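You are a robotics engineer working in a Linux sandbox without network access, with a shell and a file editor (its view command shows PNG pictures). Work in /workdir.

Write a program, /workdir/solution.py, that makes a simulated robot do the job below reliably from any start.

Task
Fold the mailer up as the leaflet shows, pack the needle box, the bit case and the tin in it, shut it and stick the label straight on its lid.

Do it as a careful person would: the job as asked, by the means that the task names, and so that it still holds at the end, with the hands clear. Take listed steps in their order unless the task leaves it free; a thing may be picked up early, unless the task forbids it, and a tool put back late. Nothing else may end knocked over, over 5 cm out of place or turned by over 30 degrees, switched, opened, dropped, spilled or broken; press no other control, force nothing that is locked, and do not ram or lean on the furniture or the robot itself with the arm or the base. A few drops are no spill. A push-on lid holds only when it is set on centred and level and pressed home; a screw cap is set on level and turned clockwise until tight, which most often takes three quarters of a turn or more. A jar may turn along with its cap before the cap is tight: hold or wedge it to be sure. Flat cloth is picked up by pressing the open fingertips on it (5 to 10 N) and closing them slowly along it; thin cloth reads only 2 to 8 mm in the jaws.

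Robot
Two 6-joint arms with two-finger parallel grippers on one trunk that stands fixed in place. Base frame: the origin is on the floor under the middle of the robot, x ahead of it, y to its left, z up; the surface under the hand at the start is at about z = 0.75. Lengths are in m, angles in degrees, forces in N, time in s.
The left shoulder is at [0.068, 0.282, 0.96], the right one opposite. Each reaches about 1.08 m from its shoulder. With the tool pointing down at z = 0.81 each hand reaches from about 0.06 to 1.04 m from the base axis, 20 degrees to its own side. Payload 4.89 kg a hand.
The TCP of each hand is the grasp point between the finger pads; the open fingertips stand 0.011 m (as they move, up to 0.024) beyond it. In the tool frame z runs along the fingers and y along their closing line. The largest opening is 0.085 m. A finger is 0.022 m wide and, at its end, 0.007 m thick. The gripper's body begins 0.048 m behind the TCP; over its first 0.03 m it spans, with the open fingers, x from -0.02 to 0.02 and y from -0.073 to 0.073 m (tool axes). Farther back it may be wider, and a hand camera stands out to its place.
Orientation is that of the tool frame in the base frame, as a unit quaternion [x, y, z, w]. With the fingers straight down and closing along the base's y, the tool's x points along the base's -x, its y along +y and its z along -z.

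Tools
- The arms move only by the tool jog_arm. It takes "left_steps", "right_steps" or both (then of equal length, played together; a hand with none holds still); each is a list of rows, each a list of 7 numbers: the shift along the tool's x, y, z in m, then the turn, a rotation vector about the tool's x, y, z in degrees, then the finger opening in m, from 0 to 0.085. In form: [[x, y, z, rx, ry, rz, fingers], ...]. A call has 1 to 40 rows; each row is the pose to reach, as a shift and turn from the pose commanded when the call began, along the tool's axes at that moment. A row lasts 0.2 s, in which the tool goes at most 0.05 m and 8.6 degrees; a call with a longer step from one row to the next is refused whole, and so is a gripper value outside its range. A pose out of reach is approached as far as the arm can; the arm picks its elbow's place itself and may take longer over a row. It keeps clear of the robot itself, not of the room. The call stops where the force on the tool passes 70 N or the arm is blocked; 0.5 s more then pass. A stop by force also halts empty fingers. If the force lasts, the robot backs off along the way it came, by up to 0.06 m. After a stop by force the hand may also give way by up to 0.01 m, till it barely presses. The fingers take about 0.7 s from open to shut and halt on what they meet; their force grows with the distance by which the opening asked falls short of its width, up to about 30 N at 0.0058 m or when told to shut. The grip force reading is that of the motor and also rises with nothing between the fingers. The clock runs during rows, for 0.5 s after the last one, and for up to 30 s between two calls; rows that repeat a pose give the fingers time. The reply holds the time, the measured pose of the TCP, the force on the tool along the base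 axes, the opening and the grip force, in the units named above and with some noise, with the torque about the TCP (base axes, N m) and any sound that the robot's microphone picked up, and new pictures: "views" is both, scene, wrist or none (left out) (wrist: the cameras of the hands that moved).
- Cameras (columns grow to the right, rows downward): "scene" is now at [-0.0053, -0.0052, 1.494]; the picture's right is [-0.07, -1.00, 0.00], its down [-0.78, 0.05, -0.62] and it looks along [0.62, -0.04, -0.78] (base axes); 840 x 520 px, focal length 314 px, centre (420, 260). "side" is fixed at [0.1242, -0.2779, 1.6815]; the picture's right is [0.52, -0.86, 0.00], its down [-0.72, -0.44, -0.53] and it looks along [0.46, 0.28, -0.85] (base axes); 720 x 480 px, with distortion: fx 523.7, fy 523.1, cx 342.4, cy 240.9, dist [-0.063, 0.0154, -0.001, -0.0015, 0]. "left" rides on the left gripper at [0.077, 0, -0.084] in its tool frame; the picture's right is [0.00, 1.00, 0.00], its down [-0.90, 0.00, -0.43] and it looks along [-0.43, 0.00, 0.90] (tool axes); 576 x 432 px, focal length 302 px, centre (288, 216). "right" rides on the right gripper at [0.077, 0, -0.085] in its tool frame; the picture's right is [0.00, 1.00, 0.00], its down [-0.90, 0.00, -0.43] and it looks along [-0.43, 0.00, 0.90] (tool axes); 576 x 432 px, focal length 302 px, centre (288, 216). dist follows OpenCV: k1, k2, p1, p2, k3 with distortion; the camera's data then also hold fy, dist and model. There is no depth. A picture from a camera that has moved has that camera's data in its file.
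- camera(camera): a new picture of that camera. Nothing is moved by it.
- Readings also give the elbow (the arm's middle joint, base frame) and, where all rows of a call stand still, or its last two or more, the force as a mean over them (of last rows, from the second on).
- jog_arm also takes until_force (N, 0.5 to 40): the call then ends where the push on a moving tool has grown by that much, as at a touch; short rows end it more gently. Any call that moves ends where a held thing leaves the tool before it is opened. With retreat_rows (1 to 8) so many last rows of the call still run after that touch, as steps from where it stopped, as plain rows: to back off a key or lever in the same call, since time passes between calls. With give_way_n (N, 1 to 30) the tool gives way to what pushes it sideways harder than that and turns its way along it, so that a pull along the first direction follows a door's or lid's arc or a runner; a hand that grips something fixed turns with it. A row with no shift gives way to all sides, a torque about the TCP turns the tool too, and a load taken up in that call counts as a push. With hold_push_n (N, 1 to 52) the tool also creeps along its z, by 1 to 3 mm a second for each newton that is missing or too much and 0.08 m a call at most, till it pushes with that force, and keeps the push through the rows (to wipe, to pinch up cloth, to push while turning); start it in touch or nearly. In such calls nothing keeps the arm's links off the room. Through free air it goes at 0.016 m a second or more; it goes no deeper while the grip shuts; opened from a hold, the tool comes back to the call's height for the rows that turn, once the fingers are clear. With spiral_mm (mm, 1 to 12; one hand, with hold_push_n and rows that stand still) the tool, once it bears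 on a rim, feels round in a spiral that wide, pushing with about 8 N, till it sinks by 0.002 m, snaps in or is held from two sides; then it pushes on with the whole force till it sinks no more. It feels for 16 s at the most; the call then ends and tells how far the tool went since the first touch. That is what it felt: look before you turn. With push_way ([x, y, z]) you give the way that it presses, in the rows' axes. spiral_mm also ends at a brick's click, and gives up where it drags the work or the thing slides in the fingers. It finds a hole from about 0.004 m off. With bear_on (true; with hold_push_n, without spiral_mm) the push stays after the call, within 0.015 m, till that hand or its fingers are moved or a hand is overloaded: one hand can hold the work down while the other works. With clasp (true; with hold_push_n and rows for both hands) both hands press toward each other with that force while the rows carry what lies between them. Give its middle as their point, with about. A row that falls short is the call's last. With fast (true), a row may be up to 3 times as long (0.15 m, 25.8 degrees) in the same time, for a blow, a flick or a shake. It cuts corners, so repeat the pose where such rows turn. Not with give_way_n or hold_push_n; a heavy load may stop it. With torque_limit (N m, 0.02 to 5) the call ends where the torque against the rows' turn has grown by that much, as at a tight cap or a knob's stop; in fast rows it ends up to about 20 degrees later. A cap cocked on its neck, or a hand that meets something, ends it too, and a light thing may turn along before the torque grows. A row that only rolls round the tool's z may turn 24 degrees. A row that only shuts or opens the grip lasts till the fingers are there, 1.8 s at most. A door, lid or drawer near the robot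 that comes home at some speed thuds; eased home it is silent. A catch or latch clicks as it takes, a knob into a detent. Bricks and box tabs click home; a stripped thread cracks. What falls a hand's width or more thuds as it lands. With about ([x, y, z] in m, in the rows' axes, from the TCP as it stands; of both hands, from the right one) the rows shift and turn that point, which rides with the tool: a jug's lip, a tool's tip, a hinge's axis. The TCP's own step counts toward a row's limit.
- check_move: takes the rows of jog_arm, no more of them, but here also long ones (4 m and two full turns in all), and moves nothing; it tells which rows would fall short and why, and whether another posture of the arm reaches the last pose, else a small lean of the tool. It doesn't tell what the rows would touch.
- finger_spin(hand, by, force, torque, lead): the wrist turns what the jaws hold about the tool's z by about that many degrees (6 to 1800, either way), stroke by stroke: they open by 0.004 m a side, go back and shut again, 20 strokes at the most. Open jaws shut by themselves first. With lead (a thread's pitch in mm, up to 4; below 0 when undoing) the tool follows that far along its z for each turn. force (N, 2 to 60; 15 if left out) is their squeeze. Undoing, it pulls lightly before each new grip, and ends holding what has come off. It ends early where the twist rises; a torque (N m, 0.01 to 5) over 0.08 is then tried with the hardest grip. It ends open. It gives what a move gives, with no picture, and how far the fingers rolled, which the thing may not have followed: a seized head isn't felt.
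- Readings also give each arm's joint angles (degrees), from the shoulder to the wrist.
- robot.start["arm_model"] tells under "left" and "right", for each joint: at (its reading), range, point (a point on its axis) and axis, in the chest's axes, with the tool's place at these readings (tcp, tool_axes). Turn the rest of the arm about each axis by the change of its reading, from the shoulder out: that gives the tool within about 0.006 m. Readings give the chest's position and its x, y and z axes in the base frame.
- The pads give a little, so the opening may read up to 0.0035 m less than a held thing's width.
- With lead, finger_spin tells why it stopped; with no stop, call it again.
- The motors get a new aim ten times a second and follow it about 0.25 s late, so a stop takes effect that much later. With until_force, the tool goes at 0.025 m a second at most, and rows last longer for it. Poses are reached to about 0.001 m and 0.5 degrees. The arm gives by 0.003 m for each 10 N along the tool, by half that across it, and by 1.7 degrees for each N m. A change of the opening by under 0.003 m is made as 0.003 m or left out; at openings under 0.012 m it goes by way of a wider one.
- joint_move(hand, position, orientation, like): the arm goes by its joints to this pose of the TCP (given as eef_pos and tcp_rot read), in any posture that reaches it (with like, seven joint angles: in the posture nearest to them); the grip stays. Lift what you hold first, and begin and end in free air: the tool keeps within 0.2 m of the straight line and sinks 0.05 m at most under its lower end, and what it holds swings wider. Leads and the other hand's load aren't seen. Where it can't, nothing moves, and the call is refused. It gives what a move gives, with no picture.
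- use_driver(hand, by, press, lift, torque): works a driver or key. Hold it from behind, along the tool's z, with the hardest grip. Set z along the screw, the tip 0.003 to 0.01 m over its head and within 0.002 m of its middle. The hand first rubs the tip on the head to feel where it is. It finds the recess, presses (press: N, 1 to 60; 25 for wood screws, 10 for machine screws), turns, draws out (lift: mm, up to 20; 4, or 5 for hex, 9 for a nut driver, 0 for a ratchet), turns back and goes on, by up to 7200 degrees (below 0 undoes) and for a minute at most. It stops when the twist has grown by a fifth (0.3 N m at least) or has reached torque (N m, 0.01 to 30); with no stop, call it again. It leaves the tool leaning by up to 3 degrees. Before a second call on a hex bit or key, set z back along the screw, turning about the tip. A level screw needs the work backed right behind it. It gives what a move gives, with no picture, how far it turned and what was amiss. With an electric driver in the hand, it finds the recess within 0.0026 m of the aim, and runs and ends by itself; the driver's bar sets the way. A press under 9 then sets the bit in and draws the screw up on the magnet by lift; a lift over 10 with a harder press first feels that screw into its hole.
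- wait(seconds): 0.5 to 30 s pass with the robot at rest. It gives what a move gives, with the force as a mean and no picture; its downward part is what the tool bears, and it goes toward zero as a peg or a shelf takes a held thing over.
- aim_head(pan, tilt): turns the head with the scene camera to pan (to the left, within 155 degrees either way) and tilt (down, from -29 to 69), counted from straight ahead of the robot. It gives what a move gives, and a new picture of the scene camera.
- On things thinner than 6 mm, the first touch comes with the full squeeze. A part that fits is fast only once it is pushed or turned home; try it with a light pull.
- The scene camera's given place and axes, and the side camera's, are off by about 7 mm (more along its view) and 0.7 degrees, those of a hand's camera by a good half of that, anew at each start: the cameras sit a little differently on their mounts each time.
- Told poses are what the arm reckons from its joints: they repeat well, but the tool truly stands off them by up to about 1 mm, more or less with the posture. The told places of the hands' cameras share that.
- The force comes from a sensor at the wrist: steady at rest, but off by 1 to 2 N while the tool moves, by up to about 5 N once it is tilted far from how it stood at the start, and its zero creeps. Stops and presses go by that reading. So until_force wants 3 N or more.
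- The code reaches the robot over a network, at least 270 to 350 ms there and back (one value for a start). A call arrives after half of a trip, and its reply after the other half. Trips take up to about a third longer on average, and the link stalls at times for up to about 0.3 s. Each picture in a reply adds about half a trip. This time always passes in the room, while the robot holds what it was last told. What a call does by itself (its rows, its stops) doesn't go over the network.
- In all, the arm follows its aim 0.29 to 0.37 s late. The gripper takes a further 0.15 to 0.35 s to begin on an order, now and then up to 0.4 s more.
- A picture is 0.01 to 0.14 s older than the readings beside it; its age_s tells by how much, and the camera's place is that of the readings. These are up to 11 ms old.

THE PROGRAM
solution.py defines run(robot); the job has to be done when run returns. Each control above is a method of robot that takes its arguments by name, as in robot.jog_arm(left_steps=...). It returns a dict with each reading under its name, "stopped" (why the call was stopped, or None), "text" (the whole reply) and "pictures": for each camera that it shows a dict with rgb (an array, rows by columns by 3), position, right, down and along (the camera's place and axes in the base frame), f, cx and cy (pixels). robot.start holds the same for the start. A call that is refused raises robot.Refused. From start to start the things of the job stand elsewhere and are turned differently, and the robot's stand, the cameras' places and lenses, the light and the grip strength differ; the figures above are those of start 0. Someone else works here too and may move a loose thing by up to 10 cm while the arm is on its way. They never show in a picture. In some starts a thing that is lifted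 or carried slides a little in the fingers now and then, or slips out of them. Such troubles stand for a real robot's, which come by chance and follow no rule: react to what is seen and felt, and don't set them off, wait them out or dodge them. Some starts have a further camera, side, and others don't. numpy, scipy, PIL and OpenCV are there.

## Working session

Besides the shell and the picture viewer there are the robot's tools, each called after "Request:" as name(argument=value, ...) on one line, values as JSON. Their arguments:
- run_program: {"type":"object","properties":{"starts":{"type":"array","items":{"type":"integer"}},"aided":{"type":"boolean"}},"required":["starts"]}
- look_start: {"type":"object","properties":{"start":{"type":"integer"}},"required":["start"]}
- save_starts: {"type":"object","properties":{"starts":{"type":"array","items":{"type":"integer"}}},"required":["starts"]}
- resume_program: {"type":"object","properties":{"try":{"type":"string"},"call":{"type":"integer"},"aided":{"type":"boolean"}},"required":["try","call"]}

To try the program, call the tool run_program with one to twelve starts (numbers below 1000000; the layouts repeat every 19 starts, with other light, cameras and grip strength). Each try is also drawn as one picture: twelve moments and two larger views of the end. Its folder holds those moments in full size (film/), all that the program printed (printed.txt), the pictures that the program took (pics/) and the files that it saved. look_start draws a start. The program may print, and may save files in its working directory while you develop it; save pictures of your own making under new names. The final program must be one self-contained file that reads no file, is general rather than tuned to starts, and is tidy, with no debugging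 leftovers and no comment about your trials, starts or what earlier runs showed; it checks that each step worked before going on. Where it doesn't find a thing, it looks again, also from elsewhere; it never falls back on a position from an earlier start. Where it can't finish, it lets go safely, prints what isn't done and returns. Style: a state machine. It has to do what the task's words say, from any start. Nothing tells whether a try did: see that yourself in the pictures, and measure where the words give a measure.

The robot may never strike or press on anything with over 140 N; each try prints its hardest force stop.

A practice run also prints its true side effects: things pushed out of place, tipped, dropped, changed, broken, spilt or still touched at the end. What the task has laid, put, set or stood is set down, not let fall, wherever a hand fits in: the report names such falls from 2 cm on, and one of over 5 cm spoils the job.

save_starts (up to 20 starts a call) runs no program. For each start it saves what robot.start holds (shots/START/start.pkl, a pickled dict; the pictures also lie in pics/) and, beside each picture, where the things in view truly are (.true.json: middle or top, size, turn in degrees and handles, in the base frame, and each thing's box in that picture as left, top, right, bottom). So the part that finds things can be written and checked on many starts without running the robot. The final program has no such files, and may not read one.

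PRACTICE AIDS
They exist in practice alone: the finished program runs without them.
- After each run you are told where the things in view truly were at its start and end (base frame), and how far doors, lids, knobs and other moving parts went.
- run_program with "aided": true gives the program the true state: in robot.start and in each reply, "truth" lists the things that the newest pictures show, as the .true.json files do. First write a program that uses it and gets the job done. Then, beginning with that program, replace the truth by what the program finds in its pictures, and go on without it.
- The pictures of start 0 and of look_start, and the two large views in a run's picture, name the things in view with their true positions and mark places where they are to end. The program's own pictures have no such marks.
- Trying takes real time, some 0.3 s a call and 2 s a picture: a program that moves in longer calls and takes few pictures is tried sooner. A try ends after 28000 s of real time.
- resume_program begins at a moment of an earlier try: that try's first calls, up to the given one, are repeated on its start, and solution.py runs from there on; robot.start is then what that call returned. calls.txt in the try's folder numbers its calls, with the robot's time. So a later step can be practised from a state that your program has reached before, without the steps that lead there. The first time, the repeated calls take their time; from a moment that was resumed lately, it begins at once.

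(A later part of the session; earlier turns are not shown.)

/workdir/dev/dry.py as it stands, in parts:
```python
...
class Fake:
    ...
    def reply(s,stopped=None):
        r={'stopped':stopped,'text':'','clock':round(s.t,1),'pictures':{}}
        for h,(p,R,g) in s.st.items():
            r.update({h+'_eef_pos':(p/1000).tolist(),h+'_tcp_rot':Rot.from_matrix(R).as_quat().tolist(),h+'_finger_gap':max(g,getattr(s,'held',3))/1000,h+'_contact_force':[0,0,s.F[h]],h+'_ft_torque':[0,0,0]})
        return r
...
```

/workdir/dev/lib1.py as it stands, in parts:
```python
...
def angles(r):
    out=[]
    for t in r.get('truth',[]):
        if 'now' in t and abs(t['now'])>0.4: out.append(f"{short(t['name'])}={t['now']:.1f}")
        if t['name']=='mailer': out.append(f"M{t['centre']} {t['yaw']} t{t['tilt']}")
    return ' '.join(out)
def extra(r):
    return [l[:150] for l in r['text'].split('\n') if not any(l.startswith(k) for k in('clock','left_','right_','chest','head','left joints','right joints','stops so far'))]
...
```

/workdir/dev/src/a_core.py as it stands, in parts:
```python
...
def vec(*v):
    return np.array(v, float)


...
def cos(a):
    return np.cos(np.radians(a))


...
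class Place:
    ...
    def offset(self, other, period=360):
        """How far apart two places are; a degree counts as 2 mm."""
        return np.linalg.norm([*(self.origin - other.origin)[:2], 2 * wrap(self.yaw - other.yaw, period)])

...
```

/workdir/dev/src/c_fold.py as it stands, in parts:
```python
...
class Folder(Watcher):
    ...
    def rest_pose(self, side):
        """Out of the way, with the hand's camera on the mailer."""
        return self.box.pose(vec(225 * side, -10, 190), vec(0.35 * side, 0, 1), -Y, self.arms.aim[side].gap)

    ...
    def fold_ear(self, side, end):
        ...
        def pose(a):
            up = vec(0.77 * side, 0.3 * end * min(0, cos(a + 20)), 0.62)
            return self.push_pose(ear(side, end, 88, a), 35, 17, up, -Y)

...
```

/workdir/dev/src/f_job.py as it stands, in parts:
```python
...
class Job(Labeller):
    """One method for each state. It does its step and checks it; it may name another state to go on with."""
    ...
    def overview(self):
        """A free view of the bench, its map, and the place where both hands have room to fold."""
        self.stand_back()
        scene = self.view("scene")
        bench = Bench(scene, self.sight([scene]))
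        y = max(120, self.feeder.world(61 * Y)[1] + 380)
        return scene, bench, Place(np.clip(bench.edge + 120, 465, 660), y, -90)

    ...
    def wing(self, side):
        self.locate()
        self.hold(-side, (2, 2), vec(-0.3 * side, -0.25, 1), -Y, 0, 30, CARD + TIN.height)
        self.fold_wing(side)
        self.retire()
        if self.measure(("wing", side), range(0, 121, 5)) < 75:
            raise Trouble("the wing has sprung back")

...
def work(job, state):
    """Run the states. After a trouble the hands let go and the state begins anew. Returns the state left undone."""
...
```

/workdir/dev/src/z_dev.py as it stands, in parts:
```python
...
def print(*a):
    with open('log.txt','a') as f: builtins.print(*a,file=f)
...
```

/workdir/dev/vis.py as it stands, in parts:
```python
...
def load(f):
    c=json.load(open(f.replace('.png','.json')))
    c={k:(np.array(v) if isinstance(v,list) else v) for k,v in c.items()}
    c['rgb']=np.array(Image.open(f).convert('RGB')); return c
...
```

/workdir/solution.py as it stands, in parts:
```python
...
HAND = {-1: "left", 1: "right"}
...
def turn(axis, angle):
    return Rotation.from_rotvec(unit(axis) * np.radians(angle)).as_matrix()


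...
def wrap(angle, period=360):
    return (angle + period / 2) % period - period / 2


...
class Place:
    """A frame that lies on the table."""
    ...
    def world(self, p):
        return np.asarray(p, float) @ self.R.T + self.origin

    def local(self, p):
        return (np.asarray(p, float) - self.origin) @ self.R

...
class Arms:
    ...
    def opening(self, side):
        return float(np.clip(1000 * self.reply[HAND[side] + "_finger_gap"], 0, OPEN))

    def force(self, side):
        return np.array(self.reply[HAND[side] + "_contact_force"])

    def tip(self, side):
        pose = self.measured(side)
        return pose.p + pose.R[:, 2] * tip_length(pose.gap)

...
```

```bash
cd /workdir && sed -i 's/vec(225 \* side, -10, 190)/vec(225 * side, -45, 190)/' dev/src/c_fold.py && sed -i 's/self.hold(-side, (2, 2),/self.hold(-side, (4, -8),/' dev/src/f_job.py && time python3 dev/d4.py 12 p 15 2 13 2>&1 | tail -60; time python3 dev/d4.py 10 n 0 1 3 4 5 6 7 8 9 10 11 12 14 16 17 18 2>&1 | grep -v 'lay_label.*arms=\(9\|10\)$' | tail -80
```

```text
## 15
  [364] right side roll_side:802<side: r:card=10
  [366] right side seat_tabs:812<side: r:card=11
  [369] right side seat_tabs:814<side: r:card=5
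  [370] right side seat_tabs:818<side: r:card=10
  [420] left side roll_side:802<side: l:card=10
  [422] left side seat_tabs:812<side: l:card=11
  [424] left side seat_tabs:814<side: l:card=5
  [426] left side seat_tabs:818<side: l:card=10
  [670] label dab:1052<lay_label: l:pad=10
  [675] label dab:1052<lay_label: l:pad=10
  [679] label lay_label:1044<lay_label: arms=10
  [683] label lay_label:1045<lay_label: arms=11
  [693] smooth dab:1052<smooth: l:pad=10
  [697] smooth dab:1052<smooth: l:pad=10
  [702] smooth dab:1052<smooth: l:pad=10
  [706] smooth dab:1052<smooth: l:pad=10
  [710] smooth dab:1052<smooth: l:pad=10
  end None 717 [625. 120. 750.]
## 2
  [362] right side roll_side:802<side: r:card=10
  [364] right side seat_tabs:812<side: r:card=11
  [366] right side seat_tabs:814<side: r:card=5
  [368] right side seat_tabs:818<side: r:card=10
  [417] left side roll_side:802<side: l:card=10
  [420] left side seat_tabs:812<side: l:card=11
  [422] left side seat_tabs:814<side: l:card=5
  [423] left side seat_tabs:818<side: l:card=10
  [667] label dab:1052<lay_label: l:pad=10
  [671] label dab:1052<lay_label: l:pad=10
  [676] label lay_label:1044<lay_label: arms=10
  [680] label lay_label:1045<lay_label: arms=11
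  [689] smooth dab:1052<smooth: l:pad=10
  [694] smooth dab:1052<smooth: l:pad=10
  [698] smooth dab:1052<smooth: l:pad=10
  [703] smooth dab:1052<smooth: l:pad=10
  [707] smooth dab:1052<smooth: l:pad=10
  end None 713 [660.         134.41732257 750.        ]
## 13
  [367] right side roll_side:802<side: r:card=10
  [370] right side seat_tabs:812<side: r:card=11
  [372] right side seat_tabs:814<side: r:card=5
  [374] right side seat_tabs:818<side: r:card=10
  [423] left side roll_side:802<side: l:card=10
  [425] left side seat_tabs:812<side: l:card=11
  [428] left side seat_tabs:814<side: l:card=5
  [429] left side seat_tabs:818<side: l:card=10
  [667] label lay_label:1039<lay_label: rlim=9
  [674] label dab:1052<lay_label: l:pad=10
  [678] label dab:1052<lay_label: l:pad=10
  [683] label lay_label:1044<lay_label: arms=10
  [687] label lay_label:1045<lay_label: arms=11
  [697] smooth dab:1052<smooth: l:pad=10
  [701] smooth dab:1052<smooth: l:pad=10
  [705] smooth dab:1052<smooth: l:pad=10
  [710] smooth dab:1052<smooth: l:pad=10
  [714] smooth dab:1052<smooth: l:pad=10
  end None 720 [465. 120. 750.]
## 0
  end None 716 [550. 120. 750.]
## 1
  end None 693 [465.         124.22028603 750.        ]
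## 3
  end None 697 [600.        133.8510022 750.       ]
## 4
  end None 715 [515. 120. 750.]
## 5
  [286] right ears fold_ear:749<ears: r:.feeder=9
  end None 714 [550. 120. 750.]
## 6
  end None 714 [615. 120. 750.]
## 7
  end None 720 [565. 120. 750.]
## 8
  end None 716 [610. 120. 750.]
## 9
  end None 714 [500. 120. 750.]
## 10
  end None 711 [465. 120. 750.]
## 11
  end None 714 [465. 120. 750.]
## 12
  end None 710 [465. 120. 750.]
## 14
  end None 717 [660. 120. 750.]
## 16
  end None 717 [515. 120. 750.]
## 17
  [115] front wall raise_wall:733<wall: rlim=7
  [126] front wall raise_wall:736<wall: rlim=9
  end None 706 [500.         175.67492488 750.        ]
## 18
  [285] right ears fold_ear:749<ears: r:.feeder=-1
  [291] right ears fold_ear:752<ears: r:.feeder=0
  end None 713 [575. 120. 750.]
real	0m20.046s
user	0m20.148s
sys	0m0.080s

real	1m29.154s
user	1m28.:00s
sys	0m0.193s
```

```bash
cd /workdir && wc -l dev/src/*.py && sed -e 's/^THR=int.*/THR=-99; LOW={}\n_ck=R.check\ndef ck(s,hs):\n    _ck(s,hs)\n    if "right" in hs and s.state not in("survey","clear","square","label"):\n        P=s.bod["right"]; L=s.job.box.local(P[:,:3]); k=L[:,2]-P[:,3]<76+12\n        for p,r in zip(L[k],P[k,3]):\n            b=int(p[1]\/\/50)*50\n            if p[0]+r>LOW.get(b,(0,))[0]: LOW[b]=(round(p[0]+r),round(p[2]-r),r,s.state,round(s.t))\nR.check=ck/' dev/d4.py > dev/d5.py && echo 'for k in sorted(LOW): print(k,LOW[k])' >> dev/d5.py && python3 dev/d5.py 10 n 18 && python3 dev/d5.py 10 n 10 && python3 dev/d5.py 10 n 14
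```

```text
  300 dev/src/a_core.py
  319 dev/src/b_eyes.py
  273 dev/src/c_fold.py
  100 dev/src/d_pack.py
   63 dev/src/e_label.py
  239 dev/src/f_job.py
   57 dev/src/z_dev.py
 1351 total
## 18
  end None 713 [575. 120. 750.]
-350 (351, 75, np.float64(42.0), 'front wall', 107)
-300 (440, 88, np.float64(44.0), 'front wall', 107)
-250 (486, 88, np.float64(44.0), 'front wall', 107)
-200 (251, 83, np.float64(7.0), 'right ears', 267)
-150 (427, 87, np.float64(44.0), 'right ears', 290)
-100 (499, 87, np.float64(44.0), 'right ears', 290)
-50 (336, 85, np.float64(6.5), 'right side', 338)
0 (336, 85, np.float64(6.5), 'right side', 338)
50 (308, 88, np.float64(40.0), 'right ears', 282)
100 (261, 86, np.float64(7.0), 'right ears', 281)
## 10
  end None 711 [465. 120. 750.]
-300 (398, 86, np.float64(44.0), 'front wall', 106)
-250 (484, 86, np.float64(44.0), 'front wall', 106)
-200 (477, 79, np.float64(44.0), 'front wall', 114)
-150 (406, 83, np.float64(44.0), 'right ears', 289)
-100 (504, 86, np.float64(44.0), 'right ears', 283)
-50 (336, 85, np.float64(6.5), 'right side', 337)
0 (336, 85, np.float64(6.5), 'right side', 337)
50 (308, 88, np.float64(40.0), 'right ears', 281)
100 (261, 86, np.float64(7.0), 'right ears', 279)
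## 14
  end None 717 [660. 120. 750.]
-350 (346, 77, np.float64(42.0), 'front wall', 109)
-300 (401, 73, np.float64(44.0), 'front wall', 110)
-250 (477, 84, np.float64(44.0), 'front wall', 118)
-200 (251, 83, np.float64(7.0), 'right ears', 269)
-150 (461, 79, np.float64(44.0), 'right ears', 287)
-100 (496, 87, np.float64(44.0), 'right ears', 286)
-50 (336, 85, np.float64(6.5), 'right side', 340)
0 (336, 85, np.float64(6.5), 'right side', 340)
50 (308, 88, np.float64(40.0), 'right ears', 284)
100 (261, 86, np.float64(7.0), 'right ears', 283)
```

```bash
cd /workdir && sed -e 's/^THR=int.*/THR=-99; LOW={}\n_ck=R.check\ndef ck(s,hs):\n    _ck(s,hs)\n    for h,sg in(("right",1),("left",-1)):\n      if h in hs and s.state not in("survey","clear","square","label","needles","bits","tin"):\n        P=s.bod[h]; L=s.job.box.local(P[:,:3]); z=np.where(sg*L[:,0]+.5*P[:,3]>300,L[:,2]-P[:,3],999); i=z.argmin(); b=(s.state,h)\n        if z[i]<LOW.get(b,(100,))[0]: LOW[b]=(round(z[i]),L[i].round().tolist(),float(P[i,3]),round(s.t,1))\nR.check=ck/' dev/d4.py > dev/d5.py && echo 'for k in LOW: print(k,LOW[k])' >> dev/d5.py && python3 dev/d5.py 10 n 18 && python3 dev/d5.py 10 n 10 && python3 dev/d5.py 10 n 14; cat dev/kin.py
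```

```text
## 18
  end None 713 [575. 120. 750.]
('front wall', 'right') (57, [294.0, -288.0, 99.0], 42.0, 110.2)
('back wall', 'left') (87, [-285.0, 54.0, 127.0], 40.0, 190.9)
('right ears', 'right') (62, [293.0, -138.0, 104.0], 42.0, 289.7)
('right side', 'right') (52, [300.0, 4.0, 59.0], 6.5, 339.2)
('left side', 'left') (52, [-300.0, 4.0, 59.0], 6.5, 394.8)
## 10
  end None 711 [465. 120. 750.]
('front wall', 'right') (54, [304.0, -280.0, 96.0], 42.0, 107.6)
('back wall', 'left') (87, [-285.0, 54.0, 127.0], 40.0, 189.5)
('right ears', 'right') (58, [293.0, -125.0, 100.0], 42.0, 283.9)
('right side', 'right') (52, [300.0, 4.0, 59.0], 6.5, 337.8)
('left side', 'left') (52, [-300.0, 4.0, 59.0], 6.5, 393.4)
## 14
  end None 717 [660. 120. 750.]
('front wall', 'right') (58, [289.0, -292.0, 100.0], 42.0, 111.2)
('back wall', 'left') (87, [-285.0, 54.0, 127.0], 40.0, 193.1)
('right ears', 'right') (64, [288.0, -138.0, 106.0], 42.0, 287.3)
('right side', 'right') (52, [300.0, 4.0, 59.0], 6.5, 341.4)
('left side', 'left') (52, [-300.0, 4.0, 59.0], 6.5, 397.0)
import numpy as np
SIDE={'right':1,'left':-1}
LIM=np.array([[-170,170],[-95,112],[2,164],[-66,273],[-170,170],[-175,175]])
def ik(h,p,R,flip=False):
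    """joint angles (6) and link points, or None"""
    s=SIDE[h]; z=R[:,2]; W=p-0.242*z; B=np.array([0.06,-0.42*s,0.96]); d=W-B
    rho=np.hypot(d[0],d[1])
    if rho<0.135: return None
    az=np.arctan2(d[1],d[0])-s*np.arcsin(0.134/rho)
    e=np.array([np.cos(az),np.sin(az),0]); n=np.array([-np.sin(az),np.cos(az),0])
    a=np.cross(z,n); sn=np.linalg.norm(a); a=a/max(sn,1e-9)
    if flip: a=-a
    q6=np.degrees(np.arctan2(sn,s*z@n))*(-1 if flip else 1)
    V=W-0.1*a-s*0.134*n; u=(V-B)@e; v=V[2]-B[2]; D=np.hypot(u,v)
    c=(D*D-0.425**2-0.392**2)/(2*0.425*0.392)
    q4=np.arccos(np.clip(c,-1,1)); q2=np.arctan2(u,v)-np.arctan2(0.392*np.sin(q4),0.425+0.392*np.cos(q4))
    q5=np.degrees(q2+q4-np.arctan2(a@e,a[2]))+90; q5=(q5+76.5)%360-76.5
    x=R[:,0]; q7=s*np.degrees(np.arctan2(np.cross(-a,x)@z,-a@x))
    q=np.array([s*np.degrees(az),np.degrees(q2),np.degrees(q4),q5,q6,q7])
    E=B+0.425*(np.sin(q2)*e+[0,0,np.cos(q2)])
    return dict(q=q,D=D,B=B,E=E,V=V,W=W,n=s*n,a=a,z=z)
if __name__=='__main__':
    import pickle
    from scipy.spatial.transform import Rotation as Rot
    for i in (0,3,13):
        st=pickle.load(open(f'shots/{i}/start.pkl','rb'))
        for h in SIDE:
            k=ik(h,np.array(st[h+'_eef_pos']),Rot.from_quat(st[h+'_tcp_rot']).as_matrix())
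            print(h,k['q'].round(1),st[h+'_joint angles'],(k['E']+0.0*k['n']).round(3),st[h+'_elbow'])
```

```bash
cd /workdir && python3 - <<'E'
p='dev/src/c_fold.py'; s=open(p).read()
s=s.replace('''            up = vec(0.77 * side, 0.3 * end * min(0, cos(a + 20)), 0.62)
''','''            up = vec(0.77 * side, 0, 0.62) + min(0, cos(a + 20)) * vec(0.2 * side, 0.3 * end, -0.1)
''')
open(p,'w').write(s)
p='dev/src/f_job.py'; s=open(p).read()
s=s.replace("[1] + 380)","[1] + 425)")
open(p,'w').write(s)
E
python3 dev/d5.py 10 n 18; python3 dev/d4.py 12 p 18 | grep -v 'dab\|seat_tabs\|roll_side'; python3 dev/d4.py 12 n 1 2 3 5 12 17 | grep -v 'lay_label.*arms'
```

```text
## 18
  end None 713 [575. 120. 750.]
('front wall', 'right') (57, [294.0, -288.0, 99.0], 42.0, 110.2)
('back wall', 'left') (87, [-285.0, 54.0, 127.0], 40.0, 190.9)
('right side', 'right') (52, [300.0, 4.0, 59.0], 6.5, 339.2)
('left side', 'left') (52, [-300.0, 4.0, 59.0], 6.5, 394.8)
## 18
  [270] right ears fold_ear:749<ears: r:card=9
  [276] right ears fold_ear:752<ears: r:card=9
  [676] label lay_label:1044<lay_label: arms=10
  [680] label lay_label:1045<lay_label: arms=11
  end None 713 [575. 120. 750.]
## 1
  [120] front wall raise_wall:733<wall: rlim=6
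  [132] front wall raise_wall:736<wall: rlim=8
  end None 711 [465.         169.22028603 750.        ]
## 2
  end None 715 [660.         179.41732257 750.        ]
## 3
  [119] front wall raise_wall:733<wall: rlim=11
  end None 712 [600.        178.8510022 750.       ]
## 5
  end None 714 [550. 120. 750.]
## 12
  [118] front wall raise_wall:733<wall: rlim=9
  [130] front wall raise_wall:736<wall: rlim=11
  end None 711 [465.         151.93540321 750.        ]
## 17
  [117] front wall raise_wall:733<wall: rlim=-0
  [128] front wall raise_wall:736<wall: rlim=2
  [609] lid shut_lid:886<lid: llim=11
  end None 709 [500.         220.67492488 750.        ]
```

```bash
cd /workdir && cat runs/027_start9/pics/002_scene.json | head -c 600; echo; python3 - <<'E'
import json
d=json.load(open('/workdir/shots/15/pics/000_scene.true.json')); d=d if isinstance(d,list) else d.get('things',d)
for t in d[:30]: print(json.dumps(t)[:260])
E
head -12 runs/027_start9/calls.txt; ls runs/027_start9
```

```text
{"position": [-0.0067, 0.0112, 1.493], "right": [0.1404, -0.9901, 0.0], "down": [-0.7803, -0.1107, -0.6156], "along": [0.6095, 0.0864, -0.7881], "f": 315.6, "cx": 420.0, "cy": 260.0, "age_s": 0.042}
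{"name": "mailer", "centre": [0.632, -0.062, 0.752], "size": [0.196, 0.108, 0.003], "yaw": -87.0, "tilt": 0, "foot_top_z": [0.75, 0.753], "box": [410, 261, 492, 297]}
{"name": "needle box", "centre": [0.61, 0.32, 0.759], "size": [0.078, 0.044, 0.018], "yaw": -118.0, "tilt": 0, "foot_top_z": [0.75, 0.768], "box": [278, 266, 315, 294]}
{"name": "mailer inside", "top": [0.636, -0.061, 0.753], "size": [0.152, 0.081], "yaw": -87.0}
{"name": "bit case", "centre": [0.772, 0.245, 0.758], "size": [0.072, 0.036, 0.017], "yaw": 95.0, "tilt": 0, "foot_top_z": [0.75, 0.767], "box": [323, 229, 351, 242]}
{"name": "tin", "centre": [0.741, 0.143, 0.758], "size": [0.051, 0.051, 0.017], "yaw": 146.0, "tilt": 0, "foot_top_z": [0.75, 0.767], "box": [363, 236, 382, 253]}
{"name": "label", "centre": [0.805, -0.351, 0.826], "size": [0.09, 0.044, 0.0], "yaw": -92.0, "tilt": 0, "foot_top_z": [0.825, 0.826], "box": [539, 207, 576, 219]}
{"name": "mailer right inner wall", "centre": [0.645, -0.268, 0.752], "handles": [[0.647, -0.293, 0.752]], "moves": "turns", "axis": [-1.0, -0.06, 0.0], "pivot": [0.643, -0.234, 0.752], "now": -0.0, "shut_open": [90.0, 0.0], "box": [514, 261, 548, 293]}
{"name": "mailer right wall top", "centre": [0.643, -0.231, 0.752], "moves": "turns", "axis": [-1.0, -0.06, 0.0], "pivot": [0.643, -0.228, 0.752], "now": -0.0, "shut_open": [90.0, 0.0], "box": [511, 261, 522, 293]}
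{"name": "mailer right outer wall", "centre": [0.641, -0.194, 0.752], "moves": "turns", "axis": [-1.0, -0.06, 0.0], "pivot": [0.638, -0.16, 0.752], "now": 0.0, "shut_open": [90.0, 0.0], "box": [485, 260, 520, 295]}
{"name": "mailer right front ear", "centre": [0.553, -0.185, 0.752], "handles": [[0.558, -0.203, 0.752]], "moves": "turns", "axis": [-1.0, -0.06, 0.0], "pivot": [0.55, -0.162, 0.752], "now": 0.0, "shut_open": [90.0, 0.0], "box": [491, 294, 515, 317]}
{"name": "mailer right back ear", "centre": [0.726, -0.175, 0.752], "handles": [[0.723, -0.193, 0.752]], "moves": "turns", "axis": [-1.0, -0.06, 0.0], "pivot": [0.727, -0.151, 0.752], "now": -0.0, "shut_open": [90.0, 0.0], "box": [480, 243, 502, 261]}
{"name": "mailer left inner wall", "centre": [0.62, 0.145, 0.752], "handles": [[0.618, 0.17, 0.752]], "moves": "turns", "axis": [1.0, 0.06, 0.0], "pivot": [0.622, 0.111, 0.752], "now": -0.0, "shut_open": [90.0, 0.0], "box": [352, 265, 381, 297]}
{"name": "mailer front wall", "centre": [0.545, -0.067, 0.752], "moves": "turns", "axis": [-0.06, 1.0, 0.0], "pivot": [0.579, -0.065, 0.752], "now": -0.0, "shut_open": [90.0, 0.0], "box": [412, 294, 496, 320]}
{"name": "mailer left wall top", "centre": [0.622, 0.108, 0.752], "moves": "turns", "axis": [1.0, 0.06, 0.0], "pivot": [0.622, 0.104, 0.752], "now": -0.0, "shut_open": [90.0, 0.0], "box": [380, 264, 384, 296]}
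{"name": "mailer right lid wing", "centre": [0.813, -0.163, 0.751], "handles": [[0.825, -0.188, 0.751]], "moves": "turns", "axis": [-1.0, -0.06, 0.0], "pivot": [0.81, -0.138, 0.751], "now": 0.0, "shut_open": [90.0, 0.0], "box": [473, 219, 496, 243]}
{"name": "mailer back wall", "centre": [0.72, -0.056, 0.752], "moves": "turns", "axis": [0.06, -1.0, 0.0], "pivot": [0.686, -0.058, 0.752], "now": 0.0, "shut_open": [90.0, 0.0], "box": [411, 243, 484, 263]}
1 2.9 s jog_arm
2 4.3 s aim_head
3 4.8 s camera
4 5.3 s camera
5 5.8 s camera
6 9.2 s jog_arm
7 9.5 s camera
8 9.9 s camera
9 10.4 s camera
10 13.2 s jog_arm
11 13.5 s camera
12 14.0 s camera
calls.txt
film
film.png
log.txt
pics
printed.txt
solution.py
```

```bash
cd /workdir && python3 - <<'E'
p='dev/src/f_job.py'; s=open(p).read()
s=s.replace('''        y = max(120, self.feeder.world(61 * Y)[1] + 425)
        return scene, bench, Place(np.clip(bench.edge + 120, 465, 660), y, -90)
''','''        x, feeder = np.clip(bench.edge + 120, 465, 660), self.feeder.world(61 * Y)
        return scene, bench, Place(x, max(120, feeder[1] + 430 - 0.4 * abs(feeder[0] - x)), -90)
''')
open(p,'w').write(s)
E
cp dev/src/z_dev.py dev/old_z_dev.py
cat > dev/src/z_dev.py <<'E'

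# ---- dev harness: logs the truth beside what the program sees; the program itself never uses it
import builtins, json, time, traceback
def print(*a):
    with open('log.txt','a') as f: builtins.print(*a,file=f)
LOCAL={'mailer':(0,0),'mailer back wall':(0,54),'mailer front wall':(0,-54),'mailer left outer wall':(-98.3,0),'mailer right outer wall':(98.3,0)}
def short(n): return ''.join(w[0] for w in n.split()[1:]).upper()
class Tap:
    def __init__(s,r,n=0): s.r=r; s.n=n; s.T={}; s.start=r.start; s.Refused=r.Refused; s.snd=[]
    def __getattr__(s,name):
        f=getattr(s.r,name)
        def g(**k):
            s.n+=1; r=f(**k)
            if name=='camera': s.T.update({t['name']:t for t in r.get('truth',[])})
            if r.get('heard'): s.snd.append(str(r['heard']))
            if r.get('stopped') and not k.get('until_force'): s.snd.append('STOP:'+r['stopped'][:70])
            return r
        return g
def P3(p): return p and [*p.origin.round(2).tolist()[:2],round(float(p.yaw),2),float(p.origin[2])]
def I(a): return str(np.round(a).astype(int).tolist()).replace(' ','')
class DevJob(Job):
    prev={}; last=''
    def true_box(s):
        T=s.robot.T; m=T.get('mailer')
        if not m: return None
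        AB=[(LOCAL[n],np.array(T[n].get('pivot',T[n]['centre'])[:2])*1000) for n in LOCAL if n in T]
        A,B=np.array(AB).transpose(1,0,2); a=A-A.mean(0); b=B-B.mean(0)
        th=np.degrees(np.arctan2((a[:,0]*b[:,1]-a[:,1]*b[:,0]).sum(),(a*b).sum())) if len(A)>3 else m['yaw']
        return Place(*(B.mean(0)-turn(Z,th)[:2,:2]@A.mean(0)),th)
    def view(s,name):
        if name=='scene': s.robot.T={}
        return Job.view(s,name)
    def turned(s):
        o=[]
        for n,t in s.robot.T.items():
            if 'now' in t and abs(t['now']-s.prev.get(n,0))>1.9: o.append(f"{short(n)}={t['now']:.0f}"); s.prev[n]=t['now']
        o+=s.robot.snd; s.robot.snd=[]
        return o
    def note(s,text,side=None,place=None):
        a=s.arms; r=s.robot; head=f"[{a.reply['clock']:.0f}|{r.n}] {text}"
        if text.startswith('STATE'):
            with open('states.txt','a') as f: f.write(json.dumps(dict(n=r.n,state=text[6:],attempt=s.attempt,box=P3(s.box),feeder=P3(s.feeder),angles=[[k,float(v)] for k,v in s.angles.items()],mounts={k:v.round(3).tolist() for k,v in s.mounts.items()},places={i.name:P3(p) for i,p in s.places.items()}))+'\n')
            return print(head)
        if side:
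            if AIDED and not (text.startswith(('peck','pressed')) and not r.snd): s.view('scene')
            t=s.true_box(); o=[]
            if t and s.box and t.offset(s.box)>2: o.append('M'+I([*s.box.local(t.origin)[:2],wrap(t.yaw-s.box.yaw)]))
            if 'label' in text or 'drawn' in text:
                l=r.T.get('label')
                if l: o.append(f"lab{I(s.box.local(np.array(l['centre'])*1000))} y{l['yaw']-s.box.yaw:.0f} t{l['tilt']}")
            if s.box: print(head,HAND[side][0]+I(s.box.local(a.tip(side))),'F'+I(a.force(side)@s.box.R),f'g{a.opening(side):.0f}',*o,*s.turned())
            return
        o=[]
        if text.startswith(('sight','calibrated')):
            t=s.true_box(); o=['err',*t.local(place.origin)[:2].round(1),round(wrap(place.yaw-t.yaw),1)] if t else ['at',*P3(place)[:3]]
        elif text.startswith(('saw','inside','label on')):
            t=r.T.get('label' if 'label' in text else text.split(' ',1)[1])
            if place is None: o=['NONE']
            elif not text.startswith('saw'): o=['at',I([*s.box.local(place.origin)[:2],wrap(place.yaw-s.box.yaw,90)])]
            if t and place: o+=['err',I([*(place.origin[:2]-np.array(t['centre'][:2])*1000),wrap(place.yaw-t['yaw'],180)*('tin' not in text)])]
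            elif t: o+=['true',I(s.box.local(np.array(t['centre'])*1000)),t['tilt']]
        print(head,*o,*s.turned())
RESUME=None
def run(robot):
    global AIDED
    AIDED='truth' in robot.start; job=DevJob(Tap(robot,RESUME['n'] if RESUME else 0)); state='survey'
    if RESUME:
        R=RESUME; state=R['state']; job.attempt=R['attempt']; job.box=Place(*R['box']); job.feeder=Place(*R['feeder'])
        job.angles={tuple(k) if type(k)==list else k:v for k,v in R['angles']}; job.mounts.update({k:np.array(v) for k,v in R['mounts'].items()})
        job.places={i:Place(*R['places'][i.name]) for i in(NEEDLES,BITS,TIN) if i.name in R['places']}
    try: left=work(job,state)
    except Exception: left='CRASH'; print(traceback.format_exc())
    print('END',left); builtins.print('left undone:',left)
E
cat > dev/build.sh <<'E'
#!/bin/bash
# dev/build.sh [extra.py] : parts + dev harness (+ extra)
cd /workdir; cat dev/src/[a-y]_*.py dev/src/z_dev.py "$@" > solution.py; python3 -c "import ast;ast.parse(open('solution.py').read())"; python3 -m pyflakes solution.py 2>/dev/null; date
E
dev/build.sh; python3 dev/d4.py 10 n 17 | grep -v 'lay_label.*arms'
```

```text
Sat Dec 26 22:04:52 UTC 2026
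## 17
  [115] front wall raise_wall:733<wall: rlim=8
  end None 706 [500.         167.38255134 750.        ]
```

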